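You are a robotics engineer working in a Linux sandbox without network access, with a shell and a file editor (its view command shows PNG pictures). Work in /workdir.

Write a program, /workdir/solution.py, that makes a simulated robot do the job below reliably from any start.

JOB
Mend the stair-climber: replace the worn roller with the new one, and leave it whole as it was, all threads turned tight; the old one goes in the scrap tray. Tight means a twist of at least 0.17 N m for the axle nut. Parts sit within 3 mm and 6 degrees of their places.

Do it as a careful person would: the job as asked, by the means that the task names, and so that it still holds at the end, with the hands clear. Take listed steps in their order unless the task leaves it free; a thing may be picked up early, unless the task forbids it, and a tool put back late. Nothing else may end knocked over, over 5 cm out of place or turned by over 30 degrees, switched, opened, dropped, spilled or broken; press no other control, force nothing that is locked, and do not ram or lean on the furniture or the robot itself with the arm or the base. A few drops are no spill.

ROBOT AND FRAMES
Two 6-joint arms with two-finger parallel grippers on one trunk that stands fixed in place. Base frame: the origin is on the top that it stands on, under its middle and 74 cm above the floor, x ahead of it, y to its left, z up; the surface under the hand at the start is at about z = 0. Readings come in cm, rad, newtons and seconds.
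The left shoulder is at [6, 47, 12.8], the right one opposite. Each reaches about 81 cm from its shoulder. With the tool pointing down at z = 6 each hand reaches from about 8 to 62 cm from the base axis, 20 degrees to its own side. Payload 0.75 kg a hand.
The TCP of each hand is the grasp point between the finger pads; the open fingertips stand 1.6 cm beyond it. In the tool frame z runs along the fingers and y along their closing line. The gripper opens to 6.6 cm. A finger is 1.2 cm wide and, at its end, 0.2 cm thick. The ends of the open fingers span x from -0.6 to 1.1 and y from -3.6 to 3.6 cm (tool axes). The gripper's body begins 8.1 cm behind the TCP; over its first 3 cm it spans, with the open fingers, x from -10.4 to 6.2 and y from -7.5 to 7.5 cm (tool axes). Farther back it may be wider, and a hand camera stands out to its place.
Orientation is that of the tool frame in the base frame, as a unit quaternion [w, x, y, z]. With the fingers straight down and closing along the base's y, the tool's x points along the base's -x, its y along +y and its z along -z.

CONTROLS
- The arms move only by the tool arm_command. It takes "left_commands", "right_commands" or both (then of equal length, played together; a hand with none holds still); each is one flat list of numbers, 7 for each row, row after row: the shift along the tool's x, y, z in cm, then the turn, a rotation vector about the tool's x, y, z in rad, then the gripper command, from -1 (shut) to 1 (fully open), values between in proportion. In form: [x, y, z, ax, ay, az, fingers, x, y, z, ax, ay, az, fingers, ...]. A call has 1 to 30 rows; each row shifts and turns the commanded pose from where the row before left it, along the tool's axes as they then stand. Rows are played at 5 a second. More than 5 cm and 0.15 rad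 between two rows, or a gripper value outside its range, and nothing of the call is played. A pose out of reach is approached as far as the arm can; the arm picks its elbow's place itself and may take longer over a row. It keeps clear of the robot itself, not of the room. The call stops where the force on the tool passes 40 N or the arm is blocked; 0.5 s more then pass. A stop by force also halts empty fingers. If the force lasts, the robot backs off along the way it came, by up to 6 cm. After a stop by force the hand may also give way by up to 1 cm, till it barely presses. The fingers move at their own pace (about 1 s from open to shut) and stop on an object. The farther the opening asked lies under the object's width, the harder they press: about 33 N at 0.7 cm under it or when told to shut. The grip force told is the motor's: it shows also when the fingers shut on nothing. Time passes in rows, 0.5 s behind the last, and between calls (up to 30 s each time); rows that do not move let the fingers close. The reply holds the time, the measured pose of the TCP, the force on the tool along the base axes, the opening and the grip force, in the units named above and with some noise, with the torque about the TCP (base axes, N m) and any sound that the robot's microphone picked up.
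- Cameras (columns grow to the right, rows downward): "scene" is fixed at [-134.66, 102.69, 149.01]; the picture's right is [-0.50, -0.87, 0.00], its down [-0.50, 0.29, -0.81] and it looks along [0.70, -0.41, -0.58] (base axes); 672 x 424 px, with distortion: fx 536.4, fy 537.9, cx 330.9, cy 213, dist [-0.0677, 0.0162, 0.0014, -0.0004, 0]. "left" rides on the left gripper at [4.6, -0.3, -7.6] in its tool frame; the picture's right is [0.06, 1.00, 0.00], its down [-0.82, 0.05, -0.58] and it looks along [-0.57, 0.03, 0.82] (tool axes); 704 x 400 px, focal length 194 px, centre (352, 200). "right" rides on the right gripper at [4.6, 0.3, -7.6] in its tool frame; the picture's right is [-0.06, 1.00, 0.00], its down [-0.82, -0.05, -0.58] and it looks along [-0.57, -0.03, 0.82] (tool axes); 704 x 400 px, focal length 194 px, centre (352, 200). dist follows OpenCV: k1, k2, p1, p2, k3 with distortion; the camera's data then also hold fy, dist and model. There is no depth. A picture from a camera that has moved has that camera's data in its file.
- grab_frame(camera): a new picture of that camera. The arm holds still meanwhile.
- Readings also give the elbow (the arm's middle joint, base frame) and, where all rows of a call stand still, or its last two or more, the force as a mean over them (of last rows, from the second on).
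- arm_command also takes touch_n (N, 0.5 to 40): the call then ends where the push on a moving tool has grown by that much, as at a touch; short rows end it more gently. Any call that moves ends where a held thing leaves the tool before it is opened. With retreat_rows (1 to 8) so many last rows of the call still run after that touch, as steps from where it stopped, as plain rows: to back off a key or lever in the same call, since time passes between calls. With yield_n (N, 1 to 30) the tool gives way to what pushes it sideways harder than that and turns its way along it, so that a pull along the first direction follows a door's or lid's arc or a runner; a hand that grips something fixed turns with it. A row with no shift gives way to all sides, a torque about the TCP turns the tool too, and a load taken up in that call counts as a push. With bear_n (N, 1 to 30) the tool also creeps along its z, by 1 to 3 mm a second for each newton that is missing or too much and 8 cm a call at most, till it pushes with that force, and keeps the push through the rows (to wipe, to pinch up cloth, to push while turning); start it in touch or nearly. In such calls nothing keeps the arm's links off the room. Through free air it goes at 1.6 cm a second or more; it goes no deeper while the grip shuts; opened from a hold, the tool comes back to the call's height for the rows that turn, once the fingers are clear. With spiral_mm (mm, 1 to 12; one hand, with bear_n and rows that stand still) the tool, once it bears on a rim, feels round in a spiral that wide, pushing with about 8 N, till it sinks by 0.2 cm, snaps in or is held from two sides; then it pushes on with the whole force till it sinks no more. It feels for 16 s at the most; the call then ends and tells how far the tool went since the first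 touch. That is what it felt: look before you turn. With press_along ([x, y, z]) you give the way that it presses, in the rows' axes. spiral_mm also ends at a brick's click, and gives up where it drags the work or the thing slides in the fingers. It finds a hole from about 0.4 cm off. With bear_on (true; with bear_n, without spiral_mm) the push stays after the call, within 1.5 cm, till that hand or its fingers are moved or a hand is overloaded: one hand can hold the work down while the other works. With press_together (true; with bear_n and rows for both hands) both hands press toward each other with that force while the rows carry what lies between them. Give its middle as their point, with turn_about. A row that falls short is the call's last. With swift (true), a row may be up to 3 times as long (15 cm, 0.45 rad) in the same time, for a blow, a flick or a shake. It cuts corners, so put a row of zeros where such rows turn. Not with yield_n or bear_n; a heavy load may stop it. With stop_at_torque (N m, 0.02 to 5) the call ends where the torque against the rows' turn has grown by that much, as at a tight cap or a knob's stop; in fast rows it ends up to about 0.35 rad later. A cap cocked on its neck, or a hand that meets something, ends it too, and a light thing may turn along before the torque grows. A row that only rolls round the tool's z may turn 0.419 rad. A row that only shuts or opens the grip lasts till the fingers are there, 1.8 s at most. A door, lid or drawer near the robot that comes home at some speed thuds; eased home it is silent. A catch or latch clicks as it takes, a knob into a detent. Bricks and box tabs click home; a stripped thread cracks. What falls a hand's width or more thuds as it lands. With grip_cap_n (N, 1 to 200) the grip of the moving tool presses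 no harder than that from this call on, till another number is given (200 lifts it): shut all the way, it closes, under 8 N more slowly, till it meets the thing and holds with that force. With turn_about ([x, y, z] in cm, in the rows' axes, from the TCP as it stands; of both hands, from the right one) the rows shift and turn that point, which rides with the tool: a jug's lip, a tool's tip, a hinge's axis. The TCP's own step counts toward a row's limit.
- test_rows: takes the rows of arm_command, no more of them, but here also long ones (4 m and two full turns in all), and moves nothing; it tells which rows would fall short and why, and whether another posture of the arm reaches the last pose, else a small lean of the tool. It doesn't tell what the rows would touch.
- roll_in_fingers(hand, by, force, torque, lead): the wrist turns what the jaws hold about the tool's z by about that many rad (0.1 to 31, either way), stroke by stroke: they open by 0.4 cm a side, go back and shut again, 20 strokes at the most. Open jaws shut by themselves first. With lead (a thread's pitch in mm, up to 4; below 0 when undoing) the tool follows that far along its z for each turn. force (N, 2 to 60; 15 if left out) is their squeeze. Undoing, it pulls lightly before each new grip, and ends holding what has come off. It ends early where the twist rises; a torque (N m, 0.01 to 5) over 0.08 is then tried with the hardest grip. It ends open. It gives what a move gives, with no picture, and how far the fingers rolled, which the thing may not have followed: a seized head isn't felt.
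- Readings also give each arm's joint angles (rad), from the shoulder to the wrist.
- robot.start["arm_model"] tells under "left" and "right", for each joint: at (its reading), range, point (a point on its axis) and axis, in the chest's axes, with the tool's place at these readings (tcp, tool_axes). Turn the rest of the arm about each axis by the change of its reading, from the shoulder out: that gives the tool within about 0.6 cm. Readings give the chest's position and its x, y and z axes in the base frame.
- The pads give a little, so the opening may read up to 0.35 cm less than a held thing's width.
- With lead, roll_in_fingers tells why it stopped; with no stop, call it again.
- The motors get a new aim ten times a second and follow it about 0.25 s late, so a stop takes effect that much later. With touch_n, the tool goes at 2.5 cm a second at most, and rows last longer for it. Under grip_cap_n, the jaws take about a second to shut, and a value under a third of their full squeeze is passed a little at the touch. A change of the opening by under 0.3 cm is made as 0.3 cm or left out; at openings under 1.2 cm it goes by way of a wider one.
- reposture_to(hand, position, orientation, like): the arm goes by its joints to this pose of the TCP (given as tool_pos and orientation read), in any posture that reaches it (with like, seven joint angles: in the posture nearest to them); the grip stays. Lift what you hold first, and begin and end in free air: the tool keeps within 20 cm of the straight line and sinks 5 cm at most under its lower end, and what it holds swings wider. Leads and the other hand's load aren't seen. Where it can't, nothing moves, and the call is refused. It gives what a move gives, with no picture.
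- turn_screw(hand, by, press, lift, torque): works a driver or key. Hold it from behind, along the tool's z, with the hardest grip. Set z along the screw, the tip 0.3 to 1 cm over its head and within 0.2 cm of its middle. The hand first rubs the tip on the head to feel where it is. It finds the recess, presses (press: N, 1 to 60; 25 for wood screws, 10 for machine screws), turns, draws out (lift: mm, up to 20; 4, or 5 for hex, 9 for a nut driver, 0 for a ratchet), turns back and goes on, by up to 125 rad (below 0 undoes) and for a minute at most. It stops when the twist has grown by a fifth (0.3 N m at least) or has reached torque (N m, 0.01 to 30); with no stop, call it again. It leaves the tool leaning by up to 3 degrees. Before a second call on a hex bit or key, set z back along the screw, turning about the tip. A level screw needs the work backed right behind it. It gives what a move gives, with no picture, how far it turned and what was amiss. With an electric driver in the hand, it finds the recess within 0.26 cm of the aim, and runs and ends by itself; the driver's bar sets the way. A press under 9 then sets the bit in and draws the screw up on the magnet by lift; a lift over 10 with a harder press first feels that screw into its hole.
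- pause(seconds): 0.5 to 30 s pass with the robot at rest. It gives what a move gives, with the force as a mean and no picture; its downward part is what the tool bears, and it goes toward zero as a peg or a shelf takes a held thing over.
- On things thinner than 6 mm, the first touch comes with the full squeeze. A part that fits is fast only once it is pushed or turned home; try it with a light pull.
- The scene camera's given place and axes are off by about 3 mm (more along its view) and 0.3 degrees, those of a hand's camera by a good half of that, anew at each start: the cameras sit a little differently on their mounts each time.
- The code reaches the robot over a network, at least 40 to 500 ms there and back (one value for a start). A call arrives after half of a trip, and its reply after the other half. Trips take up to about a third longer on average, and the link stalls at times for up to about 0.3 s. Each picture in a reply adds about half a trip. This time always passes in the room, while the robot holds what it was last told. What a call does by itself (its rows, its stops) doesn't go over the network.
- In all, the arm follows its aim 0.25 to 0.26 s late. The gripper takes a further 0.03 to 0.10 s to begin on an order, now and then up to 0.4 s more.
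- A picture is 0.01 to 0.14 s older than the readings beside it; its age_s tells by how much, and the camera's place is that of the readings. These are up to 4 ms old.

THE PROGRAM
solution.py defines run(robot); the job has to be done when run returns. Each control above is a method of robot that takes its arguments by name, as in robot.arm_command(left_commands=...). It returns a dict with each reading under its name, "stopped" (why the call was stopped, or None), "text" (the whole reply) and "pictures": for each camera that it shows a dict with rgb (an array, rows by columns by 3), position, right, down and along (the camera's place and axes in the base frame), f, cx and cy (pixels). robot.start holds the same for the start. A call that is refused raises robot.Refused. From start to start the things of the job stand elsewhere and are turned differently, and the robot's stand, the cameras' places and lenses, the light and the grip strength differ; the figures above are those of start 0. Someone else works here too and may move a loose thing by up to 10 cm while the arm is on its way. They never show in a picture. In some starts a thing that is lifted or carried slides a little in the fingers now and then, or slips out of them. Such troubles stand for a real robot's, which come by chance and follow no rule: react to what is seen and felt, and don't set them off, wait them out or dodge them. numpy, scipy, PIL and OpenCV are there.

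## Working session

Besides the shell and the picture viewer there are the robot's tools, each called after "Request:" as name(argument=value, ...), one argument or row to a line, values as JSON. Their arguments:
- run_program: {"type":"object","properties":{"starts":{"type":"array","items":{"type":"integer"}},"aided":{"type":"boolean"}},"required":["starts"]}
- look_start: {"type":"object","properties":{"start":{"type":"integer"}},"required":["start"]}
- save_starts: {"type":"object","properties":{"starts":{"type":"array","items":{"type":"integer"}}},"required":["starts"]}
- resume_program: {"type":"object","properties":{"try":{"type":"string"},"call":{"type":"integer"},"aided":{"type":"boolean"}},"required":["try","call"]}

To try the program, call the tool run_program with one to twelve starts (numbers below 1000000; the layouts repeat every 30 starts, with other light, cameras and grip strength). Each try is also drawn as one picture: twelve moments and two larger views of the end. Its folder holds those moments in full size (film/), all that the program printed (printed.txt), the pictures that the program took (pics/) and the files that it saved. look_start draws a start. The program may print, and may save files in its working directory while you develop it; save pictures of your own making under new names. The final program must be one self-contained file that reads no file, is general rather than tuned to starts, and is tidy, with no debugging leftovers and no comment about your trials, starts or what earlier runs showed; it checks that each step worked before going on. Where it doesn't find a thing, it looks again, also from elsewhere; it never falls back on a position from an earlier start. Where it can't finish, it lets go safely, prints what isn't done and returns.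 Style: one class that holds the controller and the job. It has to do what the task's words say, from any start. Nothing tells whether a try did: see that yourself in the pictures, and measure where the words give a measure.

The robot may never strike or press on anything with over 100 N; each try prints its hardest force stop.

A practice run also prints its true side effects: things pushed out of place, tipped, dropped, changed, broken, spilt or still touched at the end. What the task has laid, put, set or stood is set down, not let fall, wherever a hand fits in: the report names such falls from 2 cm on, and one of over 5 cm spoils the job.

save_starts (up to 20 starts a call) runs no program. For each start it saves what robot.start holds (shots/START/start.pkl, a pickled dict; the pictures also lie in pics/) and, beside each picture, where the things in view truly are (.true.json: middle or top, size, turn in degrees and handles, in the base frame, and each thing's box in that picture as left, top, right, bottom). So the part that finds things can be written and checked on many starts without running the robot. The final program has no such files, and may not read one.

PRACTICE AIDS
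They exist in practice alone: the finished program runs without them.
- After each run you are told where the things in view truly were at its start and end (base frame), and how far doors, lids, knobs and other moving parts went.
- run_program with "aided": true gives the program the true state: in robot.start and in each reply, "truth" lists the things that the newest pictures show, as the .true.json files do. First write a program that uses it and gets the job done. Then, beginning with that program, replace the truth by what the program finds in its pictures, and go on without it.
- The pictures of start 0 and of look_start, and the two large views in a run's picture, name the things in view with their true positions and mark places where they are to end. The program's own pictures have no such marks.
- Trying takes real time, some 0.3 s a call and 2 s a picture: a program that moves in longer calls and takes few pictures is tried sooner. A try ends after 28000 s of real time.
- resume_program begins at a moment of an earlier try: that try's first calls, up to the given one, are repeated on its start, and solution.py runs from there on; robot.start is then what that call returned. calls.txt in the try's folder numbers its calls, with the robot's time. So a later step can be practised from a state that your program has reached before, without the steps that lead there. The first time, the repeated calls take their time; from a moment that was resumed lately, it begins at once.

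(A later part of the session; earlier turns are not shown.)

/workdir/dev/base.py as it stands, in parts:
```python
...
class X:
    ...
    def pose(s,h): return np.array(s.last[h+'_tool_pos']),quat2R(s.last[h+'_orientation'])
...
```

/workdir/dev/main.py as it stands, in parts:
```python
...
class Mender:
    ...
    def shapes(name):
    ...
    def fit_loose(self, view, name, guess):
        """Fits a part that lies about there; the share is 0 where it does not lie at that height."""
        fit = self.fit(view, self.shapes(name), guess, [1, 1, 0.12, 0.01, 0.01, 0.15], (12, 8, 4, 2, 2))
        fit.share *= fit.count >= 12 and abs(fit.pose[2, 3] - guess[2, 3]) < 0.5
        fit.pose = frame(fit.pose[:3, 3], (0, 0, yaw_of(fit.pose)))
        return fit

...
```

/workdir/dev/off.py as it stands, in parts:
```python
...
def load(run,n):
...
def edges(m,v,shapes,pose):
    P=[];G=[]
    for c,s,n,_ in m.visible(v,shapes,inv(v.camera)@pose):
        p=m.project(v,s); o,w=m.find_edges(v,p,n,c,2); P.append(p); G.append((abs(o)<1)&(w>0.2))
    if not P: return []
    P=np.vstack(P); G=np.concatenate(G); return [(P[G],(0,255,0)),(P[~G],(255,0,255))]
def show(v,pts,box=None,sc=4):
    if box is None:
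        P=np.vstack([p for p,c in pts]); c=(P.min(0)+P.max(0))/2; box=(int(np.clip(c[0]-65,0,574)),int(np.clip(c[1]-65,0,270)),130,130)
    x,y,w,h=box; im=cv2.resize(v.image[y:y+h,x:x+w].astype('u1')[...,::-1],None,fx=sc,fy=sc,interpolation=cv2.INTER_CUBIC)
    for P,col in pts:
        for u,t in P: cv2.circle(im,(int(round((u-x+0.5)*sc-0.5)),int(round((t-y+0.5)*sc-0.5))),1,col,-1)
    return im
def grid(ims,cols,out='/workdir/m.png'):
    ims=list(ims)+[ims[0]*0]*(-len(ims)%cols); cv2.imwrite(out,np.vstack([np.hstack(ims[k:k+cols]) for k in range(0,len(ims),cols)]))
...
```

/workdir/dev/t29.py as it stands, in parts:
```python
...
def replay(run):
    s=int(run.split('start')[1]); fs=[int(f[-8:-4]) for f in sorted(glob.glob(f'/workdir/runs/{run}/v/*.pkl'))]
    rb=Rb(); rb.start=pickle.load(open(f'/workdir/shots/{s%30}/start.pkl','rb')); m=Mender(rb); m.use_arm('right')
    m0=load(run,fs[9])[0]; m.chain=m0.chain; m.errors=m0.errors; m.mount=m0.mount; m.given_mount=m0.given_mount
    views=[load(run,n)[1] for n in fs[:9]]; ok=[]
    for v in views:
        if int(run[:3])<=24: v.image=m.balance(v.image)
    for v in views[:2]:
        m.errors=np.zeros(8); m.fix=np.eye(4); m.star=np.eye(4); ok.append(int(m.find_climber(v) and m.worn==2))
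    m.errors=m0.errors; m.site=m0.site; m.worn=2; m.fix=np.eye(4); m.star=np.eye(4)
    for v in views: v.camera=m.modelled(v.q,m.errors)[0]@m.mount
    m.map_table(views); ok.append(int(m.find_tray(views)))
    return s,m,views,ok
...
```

Request:
run_program(
  starts=[53,54,55,56,57,58,59,60,61,62,63,64],
  aided=true,
)

```text
start 53: the program ran to its end; ended at 858 s after 570 calls; force stops 0; side effects: none; picture: runs/027_start53/film.png
truly, at the start (base frame, cm): inner star plate middle [22.8, -5.0, 5.4], turned -90.0 degrees; trolley roller middle [26.7, -5.0, 4.7], turned -90.0 degrees; brass spacer middle [26.7, -5.0, 6.2], turned -90.0 degrees; trolley roller middle [18.9, -0.5, 4.7], turned -90.0 degrees; roller middle [6.4, -17.5, 1.0], turned 153.0 degrees; outer star plate middle [22.8, -5.0, 7.5], turned -90.0 degrees; hub collar middle [21.5, -5.0, 8.7], turned -90.0 degrees; axle nut middle [26.7, -5.0, 8.0], turned -90.0 degrees; axle nut middle [18.9, -0.5, 8.0], turned -90.0 degrees; axle nut middle [18.9, -9.5, 8.0], turned -90.0 degrees; hub cap middle [21.5, -5.0, 10.2], turned -90.0 degrees; worn roller middle [18.9, -9.5, 4.7], turned -90.0 degrees; scrap top [9.6, 18.3, 0.4], turned -57.0 degrees; climber leaflet middle [47.2, -16.1, 13.3], turned -78.0 degrees; scrap tray middle [9.6, 18.3, 1.5], turned -57.0 degrees
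truly, at the end (base frame, cm): 
take off the worn: forced drop
take off the worn: forced drop
put on the roller: forced drop
solution.py:1801: RuntimeWarning: invalid value encountered in arccos
  finally: say('TRUTH', name, [(t['centre'], t['tilt']) for t in (REC.truth or []) if t['name'] == {'worn': 'worn roller'}.get(name, name)], 'SEEN', apply(self.loose[name], (0, 0, 1)) if name in self.loose else None, np.degrees(np.arccos(self.loose[name][2, 2])).round() if name in self.loose else None)
put on the roller: the roller is not where it was seen
put on the roller: the roller is not where it was seen
put on the roller: the roller is not where it was seen
put on the roller: the roller is not where it was seen
put on the roller: the roller is not where it was seen
put on the roller: the roller is not where it was seen
put on the roller: the roller is not where it was seen
Not done: put on the roller, put on the spacer, put on the plate, put on the nut0, put on the nut1, put on the nut2, square up the star, put on the collar, put on the cap

start 54: the program ran to its end; ended at 1381 s after 998 calls; force stops 0; side effects: none; picture: runs/027_start54/film.png
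truly, at the start (base frame, cm): inner star plate middle [22.8, -10.0, 5.4], turned -90.0 degrees; trolley roller middle [26.7, -10.0, 4.7], turned -90.0 degrees; trolley roller middle [18.9, -5.5, 4.7], turned -90.0 degrees; roller middle [19.7, -29.5, 1.0], turned 145.0 degrees; outer star plate middle [22.8, -10.0, 7.5], turned -90.0 degrees; hub collar middle [21.5, -10.0, 8.7], turned -90.0 degrees; axle nut middle [26.7, -10.0, 8.0], turned -90.0 degrees; axle nut middle [18.9, -5.5, 8.0], turned -90.0 degrees; hub cap middle [21.5, -10.0, 10.2], turned -90.0 degrees; worn roller middle [18.9, -14.5, 4.7], turned -90.0 degrees; scrap top [23.3, 12.1, 0.4], turned -87.0 degrees; climber leaflet middle [48.3, -10.9, 13.3], turned -85.0 degrees
truly, at the end (base frame, cm): inner star plate middle [22.8, -9.9, 5.4], turned -90.0 degrees; trolley roller middle [26.7, -10.0, 4.7], turned -89.0 degrees; trolley roller middle [18.9, -5.4, 4.7], turned -85.0 degrees; roller middle [18.9, -14.5, 4.7], turned -55.0 degrees; outer star plate middle [22.8, -10.0, 7.5], turned -90.0 degrees; hub collar middle [21.4, -10.0, 8.7], turned 176.0 degrees; axle nut middle [26.7, -9.9, 8.0], turned 71.0 degrees; axle nut middle [18.9, -5.5, 8.0], turned 78.0 degrees; axle nut middle [18.9, -14.5, 8.0], turned 94.0 degrees; hub cap middle [21.5, -10.0, 10.2], turned -147.0 degrees; worn roller middle [23.6, 11.0, 1.4], turned 77.0 degrees; scrap top [23.3, 12.2, 0.4], turned -87.0 degrees; climber leaflet middle [48.3, -10.9, 13.3], turned -85.0 degrees; scrap tray middle [23.3, 12.2, 1.5], turned -87.0 degrees
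take off the worn: forced drop
take off the worn: forced drop
put on the roller: forced drop
put on the roller: forced drop
put on the roller: the roller is not where it was seen
put on the collar: the collar is not where it was seen
put on the cap: the cap is not where it was seen
The stair-climber is mended.

start 55: the program ran to its end; ended at 1013 s after 643 calls; force stops 0; side effects: none; picture: runs/027_start55/film.png
truly, at the start (base frame, cm): inner star plate middle [17.8, -10.0, 5.4], turned -90.0 degrees; trolley roller middle [21.7, -10.0, 4.7], turned -90.0 degrees; brass spacer middle [21.7, -10.0, 6.2], turned -90.0 degrees; trolley roller middle [13.9, -5.5, 4.7], turned -90.0 degrees; brass spacer middle [13.9, -5.5, 6.2], turned -90.0 degrees; roller middle [21.5, -34.3, 1.0], turned -36.0 degrees; brass spacer middle [13.9, -14.5, 6.2], turned -90.0 degrees; outer star plate middle [17.8, -10.0, 7.5], turned -90.0 degrees; hub collar middle [16.5, -10.0, 8.7], turned -90.0 degrees; axle nut middle [21.7, -10.0, 8.0], turned -90.0 degrees; axle nut middle [13.9, -5.5, 8.0], turned -90.0 degrees; axle nut middle [13.9, -14.5, 8.0], turned -90.0 degrees; hub cap middle [16.5, -10.0, 10.2], turned -90.0 degrees; worn roller middle [13.9, -14.5, 4.7], turned -90.0 degrees; scrap top [13.1, 21.4, 0.4], turned -112.0 degrees; climber leaflet middle [42.8, -12.4, 13.3], turned -82.0 degrees
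truly, at the end (base frame, cm): 
take off the worn: forced drop
take off the worn: forced drop
put on the roller: forced drop
put on the roller: forced drop
put on the roller: the hand does not get down
put on the roller: the hand does not get down
put on the roller: the hand does not get down
put on the roller: the hand does not get down
put on the roller: the hand does not get down
put on the roller: the hand does not get down
Not done: put on the roller, put on the spacer, put on the plate, put on the nut0, put on the nut1, put on the nut2, square up the star, put on the collar, put on the cap

start 56: the program ran to its end; ended at 1437 s after 1006 calls; force stops 0; side effects: none; picture: runs/027_start56/film.png
truly, at the start (base frame, cm): inner star plate middle [17.8, -10.0, 5.4], turned -90.0 degrees; trolley roller middle [21.7, -10.0, 4.7], turned -90.0 degrees; trolley roller middle [13.9, -5.5, 4.7], turned -90.0 degrees; roller middle [14.8, -24.4, 1.0], turned -82.0 degrees; outer star plate middle [17.8, -10.0, 7.5], turned -90.0 degrees; hub collar middle [16.5, -10.0, 8.7], turned -90.0 degrees; axle nut middle [21.7, -10.0, 8.0], turned -90.0 degrees; axle nut middle [13.9, -5.5, 8.0], turned -90.0 degrees; axle nut middle [13.9, -14.5, 8.0], turned -90.0 degrees; hub cap middle [16.5, -10.0, 10.2], turned -90.0 degrees; worn roller middle [13.9, -14.5, 4.7], turned -90.0 degrees; scrap top [13.7, 16.6, 0.4], turned -69.0 degrees; climber leaflet middle [45.8, -4.2, 13.3], turned -83.0 degrees; scrap tray middle [13.7, 16.6, 1.5], turned -69.0 degrees
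truly, at the end (base frame, cm): inner star plate middle [17.7, -9.9, 5.4], turned -90.0 degrees; trolley roller middle [21.6, -9.9, 4.7], turned -91.0 degrees; trolley roller middle [13.8, -5.5, 4.7], turned -91.0 degrees; roller middle [13.8, -14.4, 4.7], turned -140.0 degrees; outer star plate middle [15.8, -11.1, 7.5], turned 151.0 degrees; hub collar middle [16.5, -10.0, 8.7], turned -2.0 degrees; axle nut middle [21.6, -9.9, 8.0], turned 78.0 degrees; axle nut middle [13.8, -5.4, 8.0], turned -150.0 degrees; axle nut middle [13.9, -14.4, 8.0], turned 71.0 degrees; hub cap middle [16.5, -10.0, 10.2], turned -92.0 degrees; worn roller middle [15.0, 13.2, 1.4], turned 133.0 degrees; scrap top [13.7, 16.6, 0.4], turned -69.0 degrees; climber leaflet middle [45.8, -4.2, 13.3], turned -83.0 degrees; scrap tray middle [13.7, 16.6, 1.5], turned -69.0 degrees
take off the plate: stopped in row 9 (right hand): the held thing left the tool; the commanded pose is now the measured one
take off the worn: forced drop
take off the worn: forced drop
put on the roller: stopped in row 4 (right hand): the held thing left the tool; the commanded pose is now the measured one
put on the roller: the roller is not where it was seen
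put on the roller: forced drop
put on the plate: the plate is not where it was seen
put on the collar: the collar is not where it was seen
The stair-climber is mended.

start 57: the program ran to its end; ended at 645 s after 426 calls; force stops 0; side effects: tw worn was dropped, not set down; picture: runs/027_start57/film.png
truly, at the start (base frame, cm): inner star plate middle [27.8, 0.0, 5.4], turned -90.0 degrees; trolley roller middle [31.7, 0.0, 4.7], turned -90.0 degrees; trolley roller middle [23.9, 4.5, 4.7], turned -90.0 degrees; brass spacer middle [23.9, 4.5, 6.2], turned -90.0 degrees; roller middle [21.1, -20.4, 1.0], turned -76.0 degrees; outer star plate middle [27.8, 0.0, 7.5], turned -90.0 degrees; hub collar middle [26.5, 0.0, 8.7], turned -90.0 degrees; axle nut middle [31.7, 0.0, 8.0], turned -90.0 degrees; axle nut middle [23.9, 4.5, 8.0], turned -90.0 degrees; axle nut middle [23.9, -4.5, 8.0], turned -90.0 degrees; hub cap middle [26.5, 0.0, 10.2], turned -90.0 degrees; worn roller middle [23.9, -4.5, 4.7], turned -90.0 degrees; scrap top [14.1, 20.8, 0.4], turned -118.0 degrees; climber leaflet middle [52.0, 10.3, 13.3], turned -81.0 degrees; scrap tray middle [14.1, 20.8, 1.5], turned -118.0 degrees
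truly, at the end (base frame, cm): inner star plate middle [27.7, 0.0, 5.4], turned -89.0 degrees; trolley roller middle [31.6, -0.1, 4.7], turned -86.0 degrees; brass spacer middle [31.6, -0.1, 6.2], turned -88.0 degrees; trolley roller middle [23.7, 4.4, 4.7], turned -89.0 degrees; brass spacer middle [23.8, 4.4, 6.2], turned -88.0 degrees; roller middle [21.1, -20.5, 1.0], turned -75.0 degrees; brass spacer middle [8.8, -19.2, 0.5], turned -78.0 degrees; outer star plate middle [35.6, -23.7, 0.8], turned -107.0 degrees; hub collar middle [22.1, -16.1, 0.5], turned -63.0 degrees; axle nut middle [14.4, -16.3, 0.8], turned 94.0 degrees; axle nut middle [31.0, -11.8, 0.8], turned 16.0 degrees; axle nut middle [13.9, -22.7, 0.8], turned 89.0 degrees; hub cap middle [18.3, -10.8, 0.9], turned 35.0 degrees; worn roller middle [36.3, 28.6, 1.0], turned -131.0 degrees; scrap top [14.1, 20.8, 0.4], turned -118.0 degrees; scrap tray middle [14.1, 20.8, 1.5], turned -118.0 degrees
take off the worn: forced drop
take off the worn: forced drop
take off the worn: there is no room to take the worn
take off the worn: there is no room to take the worn
take off the worn: there is no room to take the worn
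take off the worn: there is no room to take the worn
take off the worn: there is no room to take the worn
solution.py:1801: RuntimeWarning: invalid value encountered in arccos
  finally: say('TRUTH', name, [(t['centre'], t['tilt']) for t in (REC.truth or []) if t['name'] == {'worn': 'worn roller'}.get(name, name)], 'SEEN', apply(self.loose[name], (0, 0, 1)) if name in self.loose else None, np.degrees(np.arccos(self.loose[name][2, 2])).round() if name in self.loose else None)
take off the worn: there is no room to take the worn
Not done: take off the worn, put on the roller, put on the spacer, put on the plate, put on the nut0, put on the nut1, put on the nut2, square up the star, put on the collar, put on the cap

start 58: the program ran to its end; ended at 1502 s after 1003 calls; force stops 0; side effects: none; picture: runs/027_start58/film.png
truly, at the start (base frame, cm): inner star plate middle [17.8, -10.0, 5.4], turned -90.0 degrees; trolley roller middle [21.7, -10.0, 4.7], turned -90.0 degrees; brass spacer middle [21.7, -10.0, 6.2], turned -90.0 degrees; trolley roller middle [13.9, -5.5, 4.7], turned -90.0 degrees; roller middle [30.5, -10.8, 1.0], turned 32.0 degrees; outer star plate middle [17.8, -10.0, 7.5], turned -90.0 degrees; hub collar middle [16.5, -10.0, 8.7], turned -90.0 degrees; axle nut middle [21.7, -10.0, 8.0], turned -90.0 degrees; axle nut middle [13.9, -5.5, 8.0], turned -90.0 degrees; axle nut middle [13.9, -14.5, 8.0], turned -90.0 degrees; hub cap middle [16.5, -10.0, 10.2], turned -90.0 degrees; worn roller middle [13.9, -14.5, 4.7], turned -90.0 degrees; scrap top [24.6, 13.8, 0.4], turned -76.0 degrees
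truly, at the end (base frame, cm): inner star plate middle [17.9, -10.0, 5.4], turned -90.0 degrees; trolley roller middle [21.7, -10.0, 4.7], turned -92.0 degrees; trolley roller middle [14.0, -5.5, 4.7], turned -92.0 degrees; roller middle [14.0, -14.5, 4.7], turned 78.0 degrees; outer star plate middle [17.8, -10.0, 7.5], turned -90.0 degrees; hub collar middle [16.4, -10.0, 8.7], turned -91.0 degrees; axle nut middle [21.8, -9.9, 8.0], turned 108.0 degrees; axle nut middle [13.9, -5.5, 8.0], turned 95.0 degrees; axle nut middle [14.0, -14.5, 8.0], turned 100.0 degrees; hub cap middle [16.5, -10.0, 10.2], turned -105.0 degrees; worn roller middle [25.6, 10.2, 1.4], turned -134.0 degrees; scrap top [24.6, 13.8, 0.4], turned -75.0 degrees; climber leaflet middle [48.2, 0.2, 13.3], turned -93.0 degrees; scrap tray middle [24.6, 13.8, 1.5], turned -75.0 degrees
take off the worn: forced drop
take off the worn: forced drop
solution.py:1801: RuntimeWarning: invalid value encountered in arccos
  finally: say('TRUTH', name, [(t['centre'], t['tilt']) for t in (REC.truth or []) if t['name'] == {'worn': 'worn roller'}.get(name, name)], 'SEEN', apply(self.loose[name], (0, 0, 1)) if name in self.loose else None, np.degrees(np.arccos(self.loose[name][2, 2])).round() if name in self.loose else None)
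put on the roller: forced drop
put on the roller: forced drop
The stair-climber is mended.

start 59: the program ran to its end; ended at 1514 s after 966 calls; force stops 0; side effects: none; picture: runs/027_start59/film.png
truly, at the start (base frame, cm): inner star plate middle [17.8, -10.0, 5.4], turned -90.0 degrees; trolley roller middle [21.7, -10.0, 4.7], turned -90.0 degrees; trolley roller middle [13.9, -5.5, 4.7], turned -90.0 degrees; brass spacer middle [13.9, -5.5, 6.2], turned -90.0 degrees; roller middle [15.9, -22.0, 1.0], turned 166.0 degrees; outer star plate middle [17.8, -10.0, 7.5], turned -90.0 degrees; hub collar middle [16.5, -10.0, 8.7], turned -90.0 degrees; axle nut middle [21.7, -10.0, 8.0], turned -90.0 degrees; axle nut middle [13.9, -5.5, 8.0], turned -90.0 degrees; hub cap middle [16.5, -10.0, 10.2], turned -90.0 degrees; worn roller middle [13.9, -14.5, 4.7], turned -90.0 degrees; scrap top [16.2, 9.5, 0.4], turned -119.0 degrees; climber leaflet middle [42.0, -13.8, 13.3], turned -88.0 degrees
truly, at the end (base frame, cm): inner star plate middle [17.8, -9.9, 5.4], turned -90.0 degrees; trolley roller middle [21.7, -10.0, 4.7], turned -91.0 degrees; trolley roller middle [13.9, -5.5, 4.7], turned -91.0 degrees; brass spacer middle [13.9, -5.5, 6.2], turned -90.0 degrees; roller middle [14.0, -14.4, 4.7], turned 43.0 degrees; outer star plate middle [17.9, -10.0, 7.5], turned -90.0 degrees; hub collar middle [16.5, -10.0, 8.7], turned -151.0 degrees; axle nut middle [21.7, -9.9, 8.0], turned 90.0 degrees; axle nut middle [13.9, -5.5, 8.0], turned 70.0 degrees; axle nut middle [14.0, -14.5, 8.0], turned 97.0 degrees; hub cap middle [16.5, -10.0, 10.2], turned -91.0 degrees; worn roller middle [15.1, 7.7, 1.4], turned 31.0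 degrees; scrap top [16.2, 9.6, 0.4], turned -119.0 degrees; climber leaflet middle [42.0, -13.8, 13.3], turned -88.0 degrees; scrap tray middle [16.2, 9.6, 1.5], turned -119.0 degrees
take off the worn: forced drop
take off the worn: forced drop
put on the roller: forced drop
put on the roller: forced drop
The stair-climber is mended.

start 60: the program ran to its end; ended at 950 s after 549 calls; force stops 0; side effects: none; picture: runs/027_start60/film.png
truly, at the start (base frame, cm): inner star plate middle [17.8, -10.0, 5.4], turned -90.0 degrees; trolley roller middle [21.7, -10.0, 4.7], turned -90.0 degrees; trolley roller middle [13.9, -5.5, 4.7], turned -90.0 degrees; brass spacer middle [13.9, -5.5, 6.2], turned -90.0 degrees; roller middle [2.6, -14.3, 1.0], turned -66.0 degrees; outer star plate middle [17.8, -10.0, 7.5], turned -90.0 degrees; hub collar middle [16.5, -10.0, 8.7], turned -90.0 degrees; axle nut middle [21.7, -10.0, 8.0], turned -90.0 degrees; axle nut middle [13.9, -5.5, 8.0], turned -90.0 degrees; axle nut middle [13.9, -14.5, 8.0], turned -90.0 degrees; hub cap middle [16.5, -10.0, 10.2], turned -90.0 degrees; worn roller middle [13.9, -14.5, 4.7], turned -90.0 degrees; scrap top [19.5, 19.9, 0.4], turned -85.0 degrees; climber leaflet middle [40.4, -21.1, 13.3], turned -85.0 degrees; scrap tray middle [19.5, 19.9, 1.5], turned -85.0 degrees
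truly, at the end (base frame, cm): inner star plate middle [17.8, -10.0, 5.4], turned -89.0 degrees; trolley roller middle [21.7, -10.0, 4.7], turned -86.0 degrees; brass spacer middle [21.7, -10.0, 6.2], turned -86.0 degrees; trolley roller middle [13.7, -5.7, 4.7], turned -88.0 degrees; brass spacer middle [13.7, -5.7, 6.2], turned -88.0 degrees; roller middle [25.1, -7.2, 1.0], turned 141.0 degrees; brass spacer middle [10.0, 2.8, 0.5], turned -170.0 degrees; outer star plate middle [16.6, -30.0, 0.8], turned -104.0 degrees; hub collar middle [23.3, -21.2, 0.5], turned 27.0 degrees; axle nut middle [0.1, -21.2, 0.8], turned 151.0 degrees; axle nut middle [4.2, -27.8, 0.8], turned 108.0 degrees; axle nut middle [6.6, -32.9, 0.8], turned 98.0 degrees; hub cap middle [4.9, -22.2, 0.9], turned -72.0 degrees; worn roller middle [19.9, 17.2, 1.4], turned 82.0 degrees; scrap top [19.5, 19.9, 0.4], turned -85.0 degrees; climber leaflet middle [40.4, -21.1, 13.3], turned -85.0 degrees
take off the worn: forced drop
take off the worn: forced drop
put on the roller: stopped in row 1 (right hand): the held thing left the tool; the commanded pose is now the measured one
put on the roller: forced drop
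solution.py:1801: RuntimeWarning: invalid value encountered in arccos
  finally: say('TRUTH', name, [(t['centre'], t['tilt']) for t in (REC.truth or []) if t['name'] == {'worn': 'worn roller'}.get(name, name)], 'SEEN', apply(self.loose[name], (0, 0, 1)) if name in self.loose else None, np.degrees(np.arccos(self.loose[name][2, 2])).round() if name in self.loose else None)
put on the roller: the roller is not where it was seen
put on the roller: the roller is not where it was seen
put on the roller: the roller is not where it was seen
put on the roller: the roller is not where it was seen
put on the roller: the roller is not where it was seen
put on the roller: the roller is not where it was seen
Not done: put on the roller, put on the spacer, put on the plate, put on the nut0, put on the nut1, put on the nut2, square up the star, put on the collar, put on the cap

start 61: the program ran to its end; ended at 1317 s after 579 calls; force stops 0; side effects: tw worn on the floor; tw worn was dropped, not set down; picture: runs/027_start61/film.png
truly, at the start (base frame, cm): inner star plate middle [27.8, -10.0, 5.4], turned -90.0 degrees; trolley roller middle [31.7, -10.0, 4.7], turned -90.0 degrees; trolley roller middle [23.9, -5.5, 4.7], turned -90.0 degrees; roller middle [22.1, -29.3, 1.0], turned 121.0 degrees; outer star plate middle [27.8, -10.0, 7.5], turned -90.0 degrees; hub collar middle [26.5, -10.0, 8.7], turned -90.0 degrees; axle nut middle [31.7, -10.0, 8.0], turned -90.0 degrees; axle nut middle [23.9, -5.5, 8.0], turned -90.0 degrees; axle nut middle [23.9, -14.5, 8.0], turned -90.0 degrees; hub cap middle [26.5, -10.0, 10.2], turned -90.0 degrees; worn roller middle [23.9, -14.5, 4.7], turned -90.0 degrees; scrap top [14.1, 14.9, 0.4],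 turned -124.0 degrees; climber leaflet middle [48.9, 3.5, 13.3], turned -82.0 degrees
truly, at the end (base frame, cm): inner star plate middle [27.8, -10.1, 5.4], turned -89.0 degrees; trolley roller middle [31.7, -10.0, 4.7], turned -89.0 degrees; brass spacer middle [31.7, -10.0, 6.2], turned -89.0 degrees; trolley roller middle [23.8, -5.7, 4.7], turned -89.0 degrees; brass spacer middle [23.8, -5.7, 6.2], turned -88.0 degrees; roller middle [22.1, -29.3, 1.0], turned 121.0 degrees; brass spacer middle [27.7, -34.9, 0.5], turned -122.0 degrees; outer star plate middle [12.1, -21.0, 0.8], turned -72.0 degrees; hub collar middle [22.8, -22.3, 0.5], turned 145.0 degrees; axle nut middle [30.8, -29.4, 0.8], turned 45.0 degrees; axle nut middle [13.3, -9.8, 0.8], turned 96.0 degrees; axle nut middle [15.8, -3.0, 0.8], turned 95.0 degrees; hub cap middle [28.4, -23.2, 0.9], turned -165.0 degrees; scrap top [14.1, 14.9, 0.4], turned -124.0 degrees; climber leaflet middle [48.9, 3.5, 13.3], turned -82.0 degrees; scrap tray middle [14.1, 14.9, 1.5], turned -124.0 degrees
take off the worn: forced drop
take off the worn: the worn is not where it was seen
take off the worn: the worn is not to be seen
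take off the worn: the worn is not to be seen
take off the worn: the worn is not to be seen
take off the worn: the worn is not to be seen
take off the worn: the worn is not to be seen
take off the worn: the worn is not to be seen
Not done: take off the worn, put on the roller, put on the spacer, put on the plate, put on the nut0, put on the nut1, put on the nut2, square up the star, put on the collar, put on the cap

start 62: the program ran to its end; ended at 1558 s after 1078 calls; force stops 0; side effects: none; picture: runs/027_start62/film.png
truly, at the start (base frame, cm): inner star plate middle [27.8, -10.0, 5.4], turned -90.0 degrees; trolley roller middle [31.7, -10.0, 4.7], turned -90.0 degrees; brass spacer middle [31.7, -10.0, 6.2], turned -90.0 degrees; trolley roller middle [23.9, -5.5, 4.7], turned -90.0 degrees; roller middle [17.0, -18.3, 1.0], turned -169.0 degrees; outer star plate middle [27.8, -10.0, 7.5], turned -90.0 degrees; hub collar middle [26.5, -10.0, 8.7], turned -90.0 degrees; axle nut middle [31.7, -10.0, 8.0], turned -90.0 degrees; axle nut middle [23.9, -5.5, 8.0], turned -90.0 degrees; axle nut middle [23.9, -14.5, 8.0], turned -90.0 degrees; hub cap middle [26.5, -10.0, 10.2], turned -90.0 degrees; worn roller middle [23.9, -14.5, 4.7], turned -90.0 degrees; climber leaflet middle [53.8, -3.4, 13.3], turned -79.0 degrees
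truly, at the end (base frame, cm): inner star plate middle [27.8, -10.0, 5.4], turned -90.0 degrees; trolley roller middle [31.6, -9.9, 4.7], turned -88.0 degrees; trolley roller middle [23.9, -5.5, 4.7], turned -90.0 degrees; roller middle [23.8, -14.5, 4.7], turned 29.0 degrees; outer star plate middle [27.8, -10.0, 7.5], turned -90.0 degrees; hub collar middle [26.4, -10.0, 8.7], turned -102.0 degrees; axle nut middle [31.7, -9.9, 8.0], turned 106.0 degrees; axle nut middle [23.8, -5.5, 8.0], turned 73.0 degrees; axle nut middle [23.9, -14.5, 8.0], turned 27.0 degrees; hub cap middle [26.5, -10.0, 10.2], turned -145.0 degrees; worn roller middle [17.6, 7.6, 1.4], turned 98.0 degrees; scrap top [18.1, 10.9, 0.4], turned -102.0 degrees; scrap tray middle [18.1, 10.9, 1.5], turned -102.0 degrees; climber leaflet middle [53.8, -3.4, 13.3], turned -79.0 degrees
take off the worn: forced drop
take off the worn: forced drop
solution.py:1801: RuntimeWarning: invalid value encountered in arccos
  finally: say('TRUTH', name, [(t['centre'], t['tilt']) for t in (REC.truth or []) if t['name'] == {'worn': 'worn roller'}.get(name, name)], 'SEEN', apply(self.loose[name], (0, 0, 1)) if name in self.loose else None, np.degrees(np.arccos(self.loose[name][2, 2])).round() if name in self.loose else None)
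put on the roller: forced drop
put on the roller: forced drop
put on the collar: the collar is not where it was seen
put on the cap: the cap is not where it was seen
The stair-climber is mended.

start 63: the program ran to its end; ended at 852 s after 570 calls; force stops 0; side effects: none; picture: runs/027_start63/film.png
truly, at the start (base frame, cm): inner star plate middle [12.8, -5.0, 5.4], turned -90.0 degrees; trolley roller middle [16.7, -5.0, 4.7], turned -90.0 degrees; trolley roller middle [8.9, -0.5, 4.7], turned -90.0 degrees; roller middle [6.8, -16.9, 1.0], turned 81.0 degrees; outer star plate middle [12.8, -5.0, 7.5], turned -90.0 degrees; hub collar middle [11.5, -5.0, 8.7], turned -90.0 degrees; axle nut middle [16.7, -5.0, 8.0], turned -90.0 degrees; axle nut middle [8.9, -0.5, 8.0], turned -90.0 degrees; axle nut middle [8.9, -9.5, 8.0], turned -90.0 degrees; hub cap middle [11.5, -5.0, 10.2], turned -90.0 degrees; worn roller middle [8.9, -9.5, 4.7], turned -90.0 degrees; scrap top [7.0, 16.4, 0.4], turned -61.0 degrees; climber leaflet middle [38.0, 2.0, 13.3], turned -99.0 degrees; scrap tray middle [7.0, 16.4, 1.5], turned -61.0 degrees
truly, at the end (base frame, cm): inner star plate middle [12.8, -5.0, 5.4], turned -88.0 degrees; trolley roller middle [16.7, -4.9, 4.7], turned -96.0 degrees; brass spacer middle [16.6, -4.9, 6.2], turned -92.0 degrees; trolley roller middle [8.6, -0.7, 4.7], turned -85.0 degrees; brass spacer middle [8.7, -0.7, 6.2], turned -82.0 degrees; roller middle [20.2, -7.2, 1.0], turned -73.0 degrees; brass spacer middle [19.9, -15.0, 0.5], turned 64.0 degrees; outer star plate middle [15.8, -28.9, 0.8], turned -106.0 degrees; hub collar middle [0.5, -18.3, 0.5], turned -10.0 degrees; axle nut middle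 [24.4, -33.8, 0.8], turned 49.0 degrees; axle nut middle [4.2, -24.3, 0.8], turned 138.0 degrees; axle nut middle [24.3, -40.2, 0.8], turned 34.0 degrees; hub cap middle [14.2, -16.8, 0.9], turned 172.0 degrees; worn roller middle [8.7, 14.0, 1.4], turned -83.0 degrees; scrap top [6.8, 16.8, 0.4], turned -60.0 degrees; climber leaflet middle [38.0, 2.0, 13.3], turned -99.0 degrees
take off the worn: forced drop
take off the worn: forced drop
put on the roller: forced drop
put on the roller: the roller is not where it was seen
put on the roller: the roller is not where it was seen
put on the roller: the roller is not where it was seen
put on the roller: the roller is not where it was seen
put on the roller: the roller is not where it was seen
put on the roller: the roller is not where it was seen
put on the roller: the roller is not where it was seen
Not done: put on the roller, put on the spacer, put on the plate, put on the nut0, put on the nut1, put on the nut2, square up the star, put on the collar, put on the cap

start 64: the program ran to its end; ended at 1557 s after 990 calls; force stops 0; side effects: none; picture: runs/027_start64/film.png
truly, at the start (base frame, cm): inner star plate middle [17.8, -10.0, 5.4], turned -90.0 degrees; trolley roller middle [21.7, -10.0, 4.7], turned -90.0 degrees; brass spacer middle [21.7, -10.0, 6.2], turned -90.0 degrees; trolley roller middle [13.9, -5.5, 4.7], turned -90.0 degrees; roller middle [6.7, -14.6, 1.0], turned -25.0 degrees; outer star plate middle [17.8, -10.0, 7.5], turned -90.0 degrees; hub collar middle [16.5, -10.0, 8.7], turned -90.0 degrees; axle nut middle [21.7, -10.0, 8.0], turned -90.0 degrees; axle nut middle [13.9, -5.5, 8.0], turned -90.0 degrees; axle nut middle [13.9, -14.5, 8.0],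 turned -90.0 degrees; hub cap middle [16.5, -10.0, 10.2], turned -90.0 degrees; worn roller middle [13.9, -14.5, 4.7], turned -90.0 degrees; scrap top [20.2, 16.3, 0.4], turned -97.0 degrees
truly, at the end (base frame, cm): inner star plate middle [17.7, -9.9, 5.4], turned -90.0 degrees; trolley roller middle [21.6, -10.0, 4.7], turned -90.0 degrees; trolley roller middle [13.9, -5.5, 4.7], turned -90.0 degrees; roller middle [13.8, -14.5, 4.7], turned 107.0 degrees; outer star plate middle [17.8, -10.0, 7.5], turned -89.0 degrees; hub collar middle [16.5, -10.0, 8.7], turned -121.0 degrees; axle nut middle [21.6, -9.9, 8.0], turned 84.0 degrees; axle nut middle [13.8, -5.4, 8.0], turned 101.0 degrees; axle nut middle [13.9, -14.5, 8.0], turned 97.0 degrees; hub cap middle [16.5, -10.0, 10.2], turned -91.0 degrees; worn roller middle [19.5, 11.1, 1.4], turned -52.0 degrees; scrap top [20.2, 16.3, 0.4], turned -97.0 degrees; scrap tray middle [20.2, 16.3, 1.5], turned -97.0 degrees; climber leaflet middle [45.4, 2.4, 13.3], turned -86.0 degrees
take off the worn: forced drop
take off the worn: forced drop
put on the roller: the roller is not where it was seen
solution.py:1801: RuntimeWarning: invalid value encountered in arccos
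  finally: say('TRUTH', name, [(t['centre'], t['tilt']) for t in (REC.truth or []) if t['name'] == {'worn': 'worn roller'}.get(name, name)], 'SEEN', apply(self.loose[name], (0, 0, 1)) if name in self.loose else None, np.degrees(np.arccos(self.loose[name][2, 2])).round() if name in self.loose else None)
put on the roller: forced drop
put on the roller: forced drop
put on the spacer: the spacer is not where it was seen
put on the plate: the plate is not where it was seen
The stair-climber is mended.
```

```bash
cd /workdir
for s in 53 54 55 56 57 58 59 60 61 62 63 64; do echo "== $s"; grep -E "DROP|TRUTH (worn|roller)|X (pick_askew|check_put)|choose_askew_hold|\] pick_askew" runs/027_start$s/log.txt | cut -c1-175 | sed 's/ tip .*//' | head -12; done
```

```text
== 53
[351] DROP worn [-2.16 -6.1  15.  ]
[360] TRUTH worn [([16.2, -13.5, 1.0], 0)] SEEN [ 15.87 -13.56   0.98] 0.0
[378] DROP worn [ 6.   -1.26 15.  ]
[387] TRUTH worn [([27.5, -3.4, 13.4], 1)] SEEN [31.96  5.54  1.02] 0.0
[465] DROP roller [-2.82 -2.43 15.  ]
[479] TRUTH roller [([6.4, -17.5, 1.0], 0)] SEEN [ 16.17 -22.08   1.  ] nan
[494] TRUTH roller [([6.4, -17.5, 1.0], 0)] SEEN [ 16.19 -21.86   1.01] 0.0
[509] TRUTH roller [([6.4, -17.5, 1.0], 0)] SEEN [ 16.23 -21.9    0.98] 0.0
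[520] TRUTH roller [([6.4, -17.5, 1.0], 0)] SEEN [ 16.12 -21.82   1.07] 0.0
[535] TRUTH roller [([6.4, -17.5, 1.0], 0)] SEEN [ 16.16 -21.86   1.07] 0.0
[550] TRUTH roller [([6.4, -17.5, 1.0], 0)] SEEN [ 16.16 -21.83   1.03] 0.0
[565] TRUTH roller [([6.4, -17.5, 1.0], 0)] SEEN [ 16.16 -21.86   1.04] 0.0
== 54
[348] DROP worn [-0.39  7.11 15.  ]
[357] TRUTH worn [([22.4, -0.9, 1.4], 9)] SEEN [23.57 -1.81  0.97] 0.0
[375] DROP worn [-6.05 -4.95 15.  ]
[384] TRUTH worn [([6.6, -12.7, 1.0], 0)] SEEN [  7.51 -13.22   1.03] 0.0
[430] DROP roller [ 3.89 -4.57 15.  ]
[439] TRUTH roller [([24.7, -20.1, 1.0], 0)] SEEN [ 25.36 -21.14   1.  ] 0.0
[457] DROP roller [-2.26 -8.07 15.  ]
[489] TRUTH roller [([17.6, -23.2, 1.7], 165)] SEEN [ 18.24 -24.1    1.58] 18.0
[489] choose_askew_hold (roller) -> {pose=[ 18.25 -24.2    2.73][ 0.01  0.   -1.  ] width=5.56 cost=-1.34} 
[492]   X pick_askew (roller) RuntimeError('the roller is not where it was seen')
[500] TRUTH roller [([17.6, -23.2, 1.7], 165)] SEEN [ 16.36 -21.41   0.97] 0.0
== 55
[347] DROP worn [ 5.72 -1.93 15.  ]
[356] TRUTH worn [([21.9, -9.1, 14.0], 0)] SEEN [28.5  -1.53  1.01] 0.0
[406] DROP worn [-4.39  1.45 15.  ]
[417] TRUTH worn [([11.9, -11.9, 13.7], 179)] SEEN [ -0.23 -17.92   0.98] 0.0
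[465] DROP roller [ 3.39 -2.12 15.  ]
[497] TRUTH roller [([19.3, -9.2, 14.2], 1)] SEEN [21.55 -9.28  4.81] 3.0
[497] choose_askew_hold (roller) -> {pose=[21.61 -9.2   5.96][ 0.01 -0.01 -1.  ] width=5.56 cost=-1.34} 
[511] pick_askew (roller) -> None
[516] DROP roller [ 1.54  0.1  15.  ]
[525] TRUTH roller [([19.3, -9.2, 14.2], 1)] SEEN [26.74  5.63  1.  ] 0.0
[544] TRUTH roller [([19.3, -9.2, 14.2], 1)] SEEN [26.88  5.87  1.05] 0.0
[565] TRUTH roller [([19.3, -9.2, 14.2], 1)] SEEN [26.88  5.9   1.05] 0.0
== 56
[347] DROP worn [-1.28 -6.85 15.  ]
[379] TRUTH worn [([23.0, -20.5, 1.6], 15)] SEEN [ 22.69 -20.26   1.64] 12.0
[379] choose_askew_hold (worn) -> {pose=[ 22.79 -20.31   2.79][-0.02 -0.02 -1.  ] width=5.56 cost=-1.34} 
[393] pick_askew (worn) -> None
[426] DROP worn [-3.92 -5.95 15.  ]
[435] TRUTH worn [([17.2, -19.3, 1.4], 171)] SEEN [ 16.92 -19.14   1.05] 0.0
[489] TRUTH roller [([18.7, -21.3, 1.0], 0)] SEEN [ 18.37 -21.06   0.95] 0.0
[500] TRUTH roller [([12.4, -25.9, 1.0], 0)] SEEN [ 12.08 -25.74   1.01] 0.0
[518] DROP roller [ 5.23 -5.02 15.  ]
[529] TRUTH roller [([18.4, -29.6, 1.4], 9)] SEEN [ 18.22 -29.47   1.  ] 0.0
== 57
[350] DROP worn [ 1.98 -6.8  15.  ]
[361] TRUTH worn [([26.6, -23.5, 1.0], 180)] SEEN [ 25.46 -22.43   0.95] 0.0
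[380] DROP worn [ 1.37  1.36 15.  ]
[390] TRUTH worn [([36.3, 28.6, 1.0], 0)] SEEN [34.1  29.76  1.01] 0.0
[397] TRUTH worn [([36.3, 28.6, 1.0], 0)] SEEN [34.02 29.76  1.  ] 0.0
[404] TRUTH worn [([36.3, 28.6, 1.0], 0)] SEEN [34.05 29.79  1.  ] 0.0
[411] TRUTH worn [([36.3, 28.6, 1.0], 0)] SEEN [34.04 29.85  0.99] 0.0
[418] TRUTH worn [([36.3, 28.6, 1.0], 0)] SEEN [34.09 29.75  1.01] 0.0
[425] TRUTH worn [([36.3, 28.6, 1.0], 0)] SEEN [34.07 29.61  1.  ] nan
== 58
[350] DROP worn [ 6.28  4.21 15.  ]
[390] TRUTH worn [([30.5, 4.1, 2.7], 90)] SEEN [30.3   4.17  2.6 ] 90.0
[390] choose_askew_hold (worn) -> {pose=[30.38  4.24  5.  ][-0.01  0.01 -1.  ] width=2.00 cost=-1.22} 
[402] pick_askew (worn) -> None
[437] DROP worn [ 6.14 -0.8  15.  ]
[448] TRUTH worn [([34.4, -41.1, 1.0], 180)] SEEN [ 34.31 -41.28   1.04] nan
[508] DROP roller [ 1.81 -7.67 15.  ]
[517] TRUTH roller [([18.3, -21.1, 1.0], 0)] SEEN [ 18.11 -21.12   0.96] 0.0
[538] DROP roller [-0.79  1.31 15.  ]
[547] TRUTH roller [([27.7, 0.5, 1.0], 0)] SEEN [27.55  0.54  0.99] 0.0
== 59
[342] DROP worn [ 1.55 -0.65 15.  ]
[353] TRUTH worn [([17.7, -13.7, 13.8], 0)] SEEN [ 28.22 -23.75   1.02] 0.0
[371] DROP worn [ 3.75  1.6  15.  ]
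[380] TRUTH worn [([19.8, -2.0, 1.4], 171)] SEEN [20.2  -1.6   0.99] 0.0
[471] DROP roller [ 0.12  2.05 15.  ]
[482] TRUTH roller [([20.1, -18.7, 1.2], 5)] SEEN [ 20.64 -18.39   1.04] 0.0
[502] DROP roller [-0.97 -7.65 15.  ]
[511] TRUTH roller [([26.3, -18.4, 1.0], 0)] SEEN [ 26.74 -18.03   0.99] 0.0
== 60
[343] DROP worn [-0.85  7.68 15.  ]
[352] TRUTH worn [([21.2, -1.3, 1.0], 180)] SEEN [21.68 -1.36  1.05] 0.0
[369] DROP worn [-5.03 -2.99 15.  ]
[380] TRUTH worn [([11.3, -16.1, 13.8], 180)] SEEN [ 8.44 -4.4   1.02] 0.0
[463] TRUTH roller [([3.5, -14.0, 1.0], 0)] SEEN [  4.06 -14.02   0.96] 0.0
[480] DROP roller [ 3.15  1.96 15.  ]
[489] TRUTH roller [([25.1, -7.2, 1.0], 0)] SEEN [25.52 -7.45  1.  ] nan
[500] TRUTH roller [([25.1, -7.2, 1.0], 0)] SEEN [25.53 -7.36  0.99] 0.0
[511] TRUTH roller [([25.1, -7.2, 1.0], 0)] SEEN [25.56 -7.35  0.98] 0.0
[522] TRUTH roller [([25.1, -7.2, 1.0], 0)] SEEN [25.55 -7.38  1.  ] 0.0
[533] TRUTH roller [([25.1, -7.2, 1.0], 0)] SEEN [25.56 -7.34  0.98] 0.0
[544] TRUTH roller [([25.1, -7.2, 1.0], 0)] SEEN [25.55 -7.32  0.98] 0.0
== 61
[354] DROP worn [-0.82  2.87 15.  ]
[386] TRUTH worn [([59.2, 206.2, -71.2], 91)] SEEN [39.22  2.51  3.16] 53.0
[386] choose_askew_hold (worn) -> {pose=[38.77  2.52  4.23][ 0.3  -0.03 -0.95] width=5.56 cost=-1.32} 
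[389]   X pick_askew (worn) RuntimeError('the worn is not where it was seen')
[424] TRUTH worn [([59.2, 206.2, -71.2], 91)] SEEN [39.22  2.51  3.16] 53.0
[454] TRUTH worn [([59.2, 206.2, -71.2], 91)] SEEN [39.22  2.51  3.16] 53.0
[484] TRUTH worn [([59.2, 206.2, -71.2], 91)] SEEN [39.22  2.51  3.16] 53.0
[514] TRUTH worn [([59.2, 206.2, -71.2], 91)] SEEN [39.22  2.51  3.16] 53.0
[548] TRUTH worn [([59.2, 206.2, -71.2], 91)] SEEN [39.22  2.51  3.16] 53.0
[578] TRUTH worn [([59.2, 206.2, -71.2], 91)] SEEN [39.22  2.51  3.16] 53.0
== 62
[350] DROP worn [ 7.47 -1.47 15.  ]
[402] TRUTH worn [([33.7, -14.0, 2.8], 70)] SEEN [ 34.67 -15.22   2.93] 73.0
[402] choose_askew_hold (worn) -> {pose=[ 34.82 -15.24   4.07][-0.08 -0.05 -1.  ] width=5.56 cost=-1.34} 
[415] pick_askew (worn) -> None
[451] DROP worn [ 0.92 -7.45 15.  ]
[460] TRUTH worn [([28.4, -19.5, 1.2], 5)] SEEN [ 29.1  -20.64   1.05] nan
[509] DROP roller [-6.62 -2.59 15.  ]
[518] TRUTH roller [([12.0, -14.3, 1.0], 0)] SEEN [ 12.91 -14.96   0.99] 0.0
[538] DROP roller [ 6.    1.21 15.  ]
[547] TRUTH roller [([39.4, 2.4, 1.0], 180)] SEEN [40.63  0.95  0.98] nan
== 63
[365] DROP worn [ 2.13  1.58 15.  ]
[374] TRUTH worn [([16.7, 9.2, 1.0], 180)] SEEN [17.19  9.24  1.  ] 0.0
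[392] DROP worn [-0.17  1.85 15.  ]
[406] TRUTH worn [([11.2, -0.3, 13.8], 179)] SEEN [25.81  3.03  0.97] 0.0
[490] DROP roller [-0.17  1.65 15.  ]
[499] TRUTH roller [([20.2, -7.2, 1.0], 0)] SEEN [20.91 -6.94  1.  ] 0.0
[510] TRUTH roller [([20.2, -7.2, 1.0], 0)] SEEN [20.95 -6.92  0.96] 0.0
[521] TRUTH roller [([20.2, -7.2, 1.0], 0)] SEEN [20.86 -6.89  0.99] 0.0
[532] TRUTH roller [([20.2, -7.2, 1.0], 0)] SEEN [20.9  -6.89  0.97] 0.0
[543] TRUTH roller [([20.2, -7.2, 1.0], 0)] SEEN [20.9  -6.97  0.99] 0.0
[554] TRUTH roller [([20.2, -7.2, 1.0], 0)] SEEN [20.91 -6.96  0.99] 0.0
[565] TRUTH roller [([20.2, -7.2, 1.0], 0)] SEEN [20.91 -6.93  0.99] 0.0
== 64
[344] DROP worn [-5.43  1.09 15.  ]
[353] TRUTH worn [([9.0, -14.4, 1.5], 169)] SEEN [ 10.13 -15.     1.  ] 0.0
[401] DROP worn [-2.94 -3.62 15.  ]
[410] TRUTH worn [([-7.3, -12.4, 1.0], 0)] SEEN [ -5.97 -12.57   1.  ] 0.0
[450] TRUTH roller [([2.7, -17.7, 1.0], 0)] SEEN [  3.96 -18.07   0.95] nan
[467] DROP roller [ 1.16 -3.36 15.  ]
[478] TRUTH roller [([16.2, -26.3, 1.3], 172)] SEEN [ 17.28 -27.1    1.04] 0.0
[495] DROP roller [-0.28 -2.92 15.  ]
[506] TRUTH roller [([30.8, -28.3, 1.0], 0)] SEEN [ 32.   -29.21   1.03] 0.0
```

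```bash
cd /workdir/dev && grep -E '^\[(47[5-9]|48[0-9]|49[0-9])\].*fit ' ../runs/027_start53/raw.txt | cut -c1-100 | head -8; grep -E '^\[(489|49[0-9])\].*fit ' ../runs/027_start60/raw.txt | cut -c1-100 | head -4;  grep -E '^\[(499|50[0-9])\].*fit ' ../runs/027_start63/raw.txt | cut -c1-100 | head -4; grep -E "X straddle" ../runs/027_start{53,60,63,55}/log.txt | cut -c1-150 | awk 'NR%6==1'
cat > t38.py <<'EOF'
from off import *
import re
ims=[]
for s in sys.argv[1:]:
    run='027_start'+s; L=open(f'/workdir/runs/{run}/log.txt').read()
    n=int(re.findall(r'\[(\d+)\]   X straddle \(roller',L)[-1]); n=max(k for k in [int(f[-8:-4]) for f in glob.glob(f'/workdir/runs/{run}/v/*.pkl')] if k<=n)
    m,v,d=load(run,n); f=m.fit_loose(v,'roller',m.loose['roller']); print(s,n,f.share,f.count,f.pose[:3,3],m.loose['roller'][:3,3])
    ims.append(show(v,edges(m,v,m.shapes('roller'),f.pose),(152,20,400,300),2))
grid(ims,2)
EOF
python t38.py 53 60 63 55
```

```text
[479]    fit fit_loose 0.69 20 d [-4.2  0.4 -0. ] [-0.   0.  -1.2]
[482]    fit fit_loose 0.57 136 d [-0.2  2.3  5.8] [-0.   0.1  0.7]
[486]    fit sight 0.81 455 d [ 0.  -0.5 -0.9] [-0.5  0.3 -0.2]
[486]    fit <genexpr> 0.05 11 d [-0.  -0.1 -0.5] [ 1.6 -0.1  0. ]
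[486]    fit <genexpr> 0.10 20 d [0.2 0.3 1.2] [-3.7  2.9 -0. ]
[486]    fit <genexpr> 0.09 19 d [ 0.2  0.1 -0.1] [-1.8  2.   0. ]
[486]    fit <genexpr> 0.08 17 d [ 0.1 -0.1 -1.3] [-0.   1.1 -0. ]
[486]    fit <genexpr> 0.07 16 d [-0.  -0.3 -3. ] [ 1.4  0.3 -0. ]
[489]    fit fit_loose 0.95 41 d [-3.5 -3.3  0. ] [ 0.   0.  -0.9]
[492]    fit fit_loose 0.27 59 d [-2.9 -1.1  1.7] [ 0.1 -0.1  0.3]
[496]    fit sight 0.81 431 d [-0.5 -0.2 -0.3] [-0.4  0.2 -0.1]
[496]    fit <genexpr> 0.05 10 d [0.1 0.1 1.5] [-0.5  0.5 -0. ]
[499]    fit fit_loose 0.79 65 d [-2.2  2.  -0.1] [-0.1  0.   3.8]
[502]    fit fit_loose 0.24 54 d [ 0.7  1.5 -0.2] [-0.   0.1  0.4]
[506]    fit sight 0.79 433 d [ 0.1  0.  -0.6] [-0.4  0.  -0.1]
[506]    fit <genexpr> 0.05 10 d [-0.   0.  -0.1] [-0.1 -0.2 -0. ]
../runs/027_start53/log.txt:[482]   X straddle (roller,[ 16.17 -22.08  -0.  ],-0.13,_) RuntimeError('the roller is not where it was seen')
../runs/027_start53/log.txt:[568]   X straddle (roller,[ 16.16 -21.86   0.04],-0.12,_) RuntimeError('the roller is not where it was seen')
../runs/027_start60/log.txt:[547]   X straddle (roller,[25.55 -7.32 -0.02],0.85,_) RuntimeError('the roller is not where it was seen')
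../runs/027_start63/log.txt:[557]   X straddle (roller,[20.91 -6.96 -0.01],-0.62,_) RuntimeError('the roller is not where it was seen')
../runs/027_start55/log.txt:[620]   X straddle (roller,[26.91  5.9   0.03],3.03,_) RuntimeError('the hand does not get down')
53 568 0.0 113 [ 16.17 -21.87   0.54] [ 16.16 -21.86   0.04]
60 547 0.12264150943396226 26 [25.77 -7.27  0.07] [25.55 -7.32 -0.02]
63 568 0.2636363636363636 58 [21.11 -6.88 -0.12] [20.91 -6.93 -0.01]
55 632 0.9380530973451328 212 [26.88  5.74  0.27] [26.98  6.01  0.06]
```

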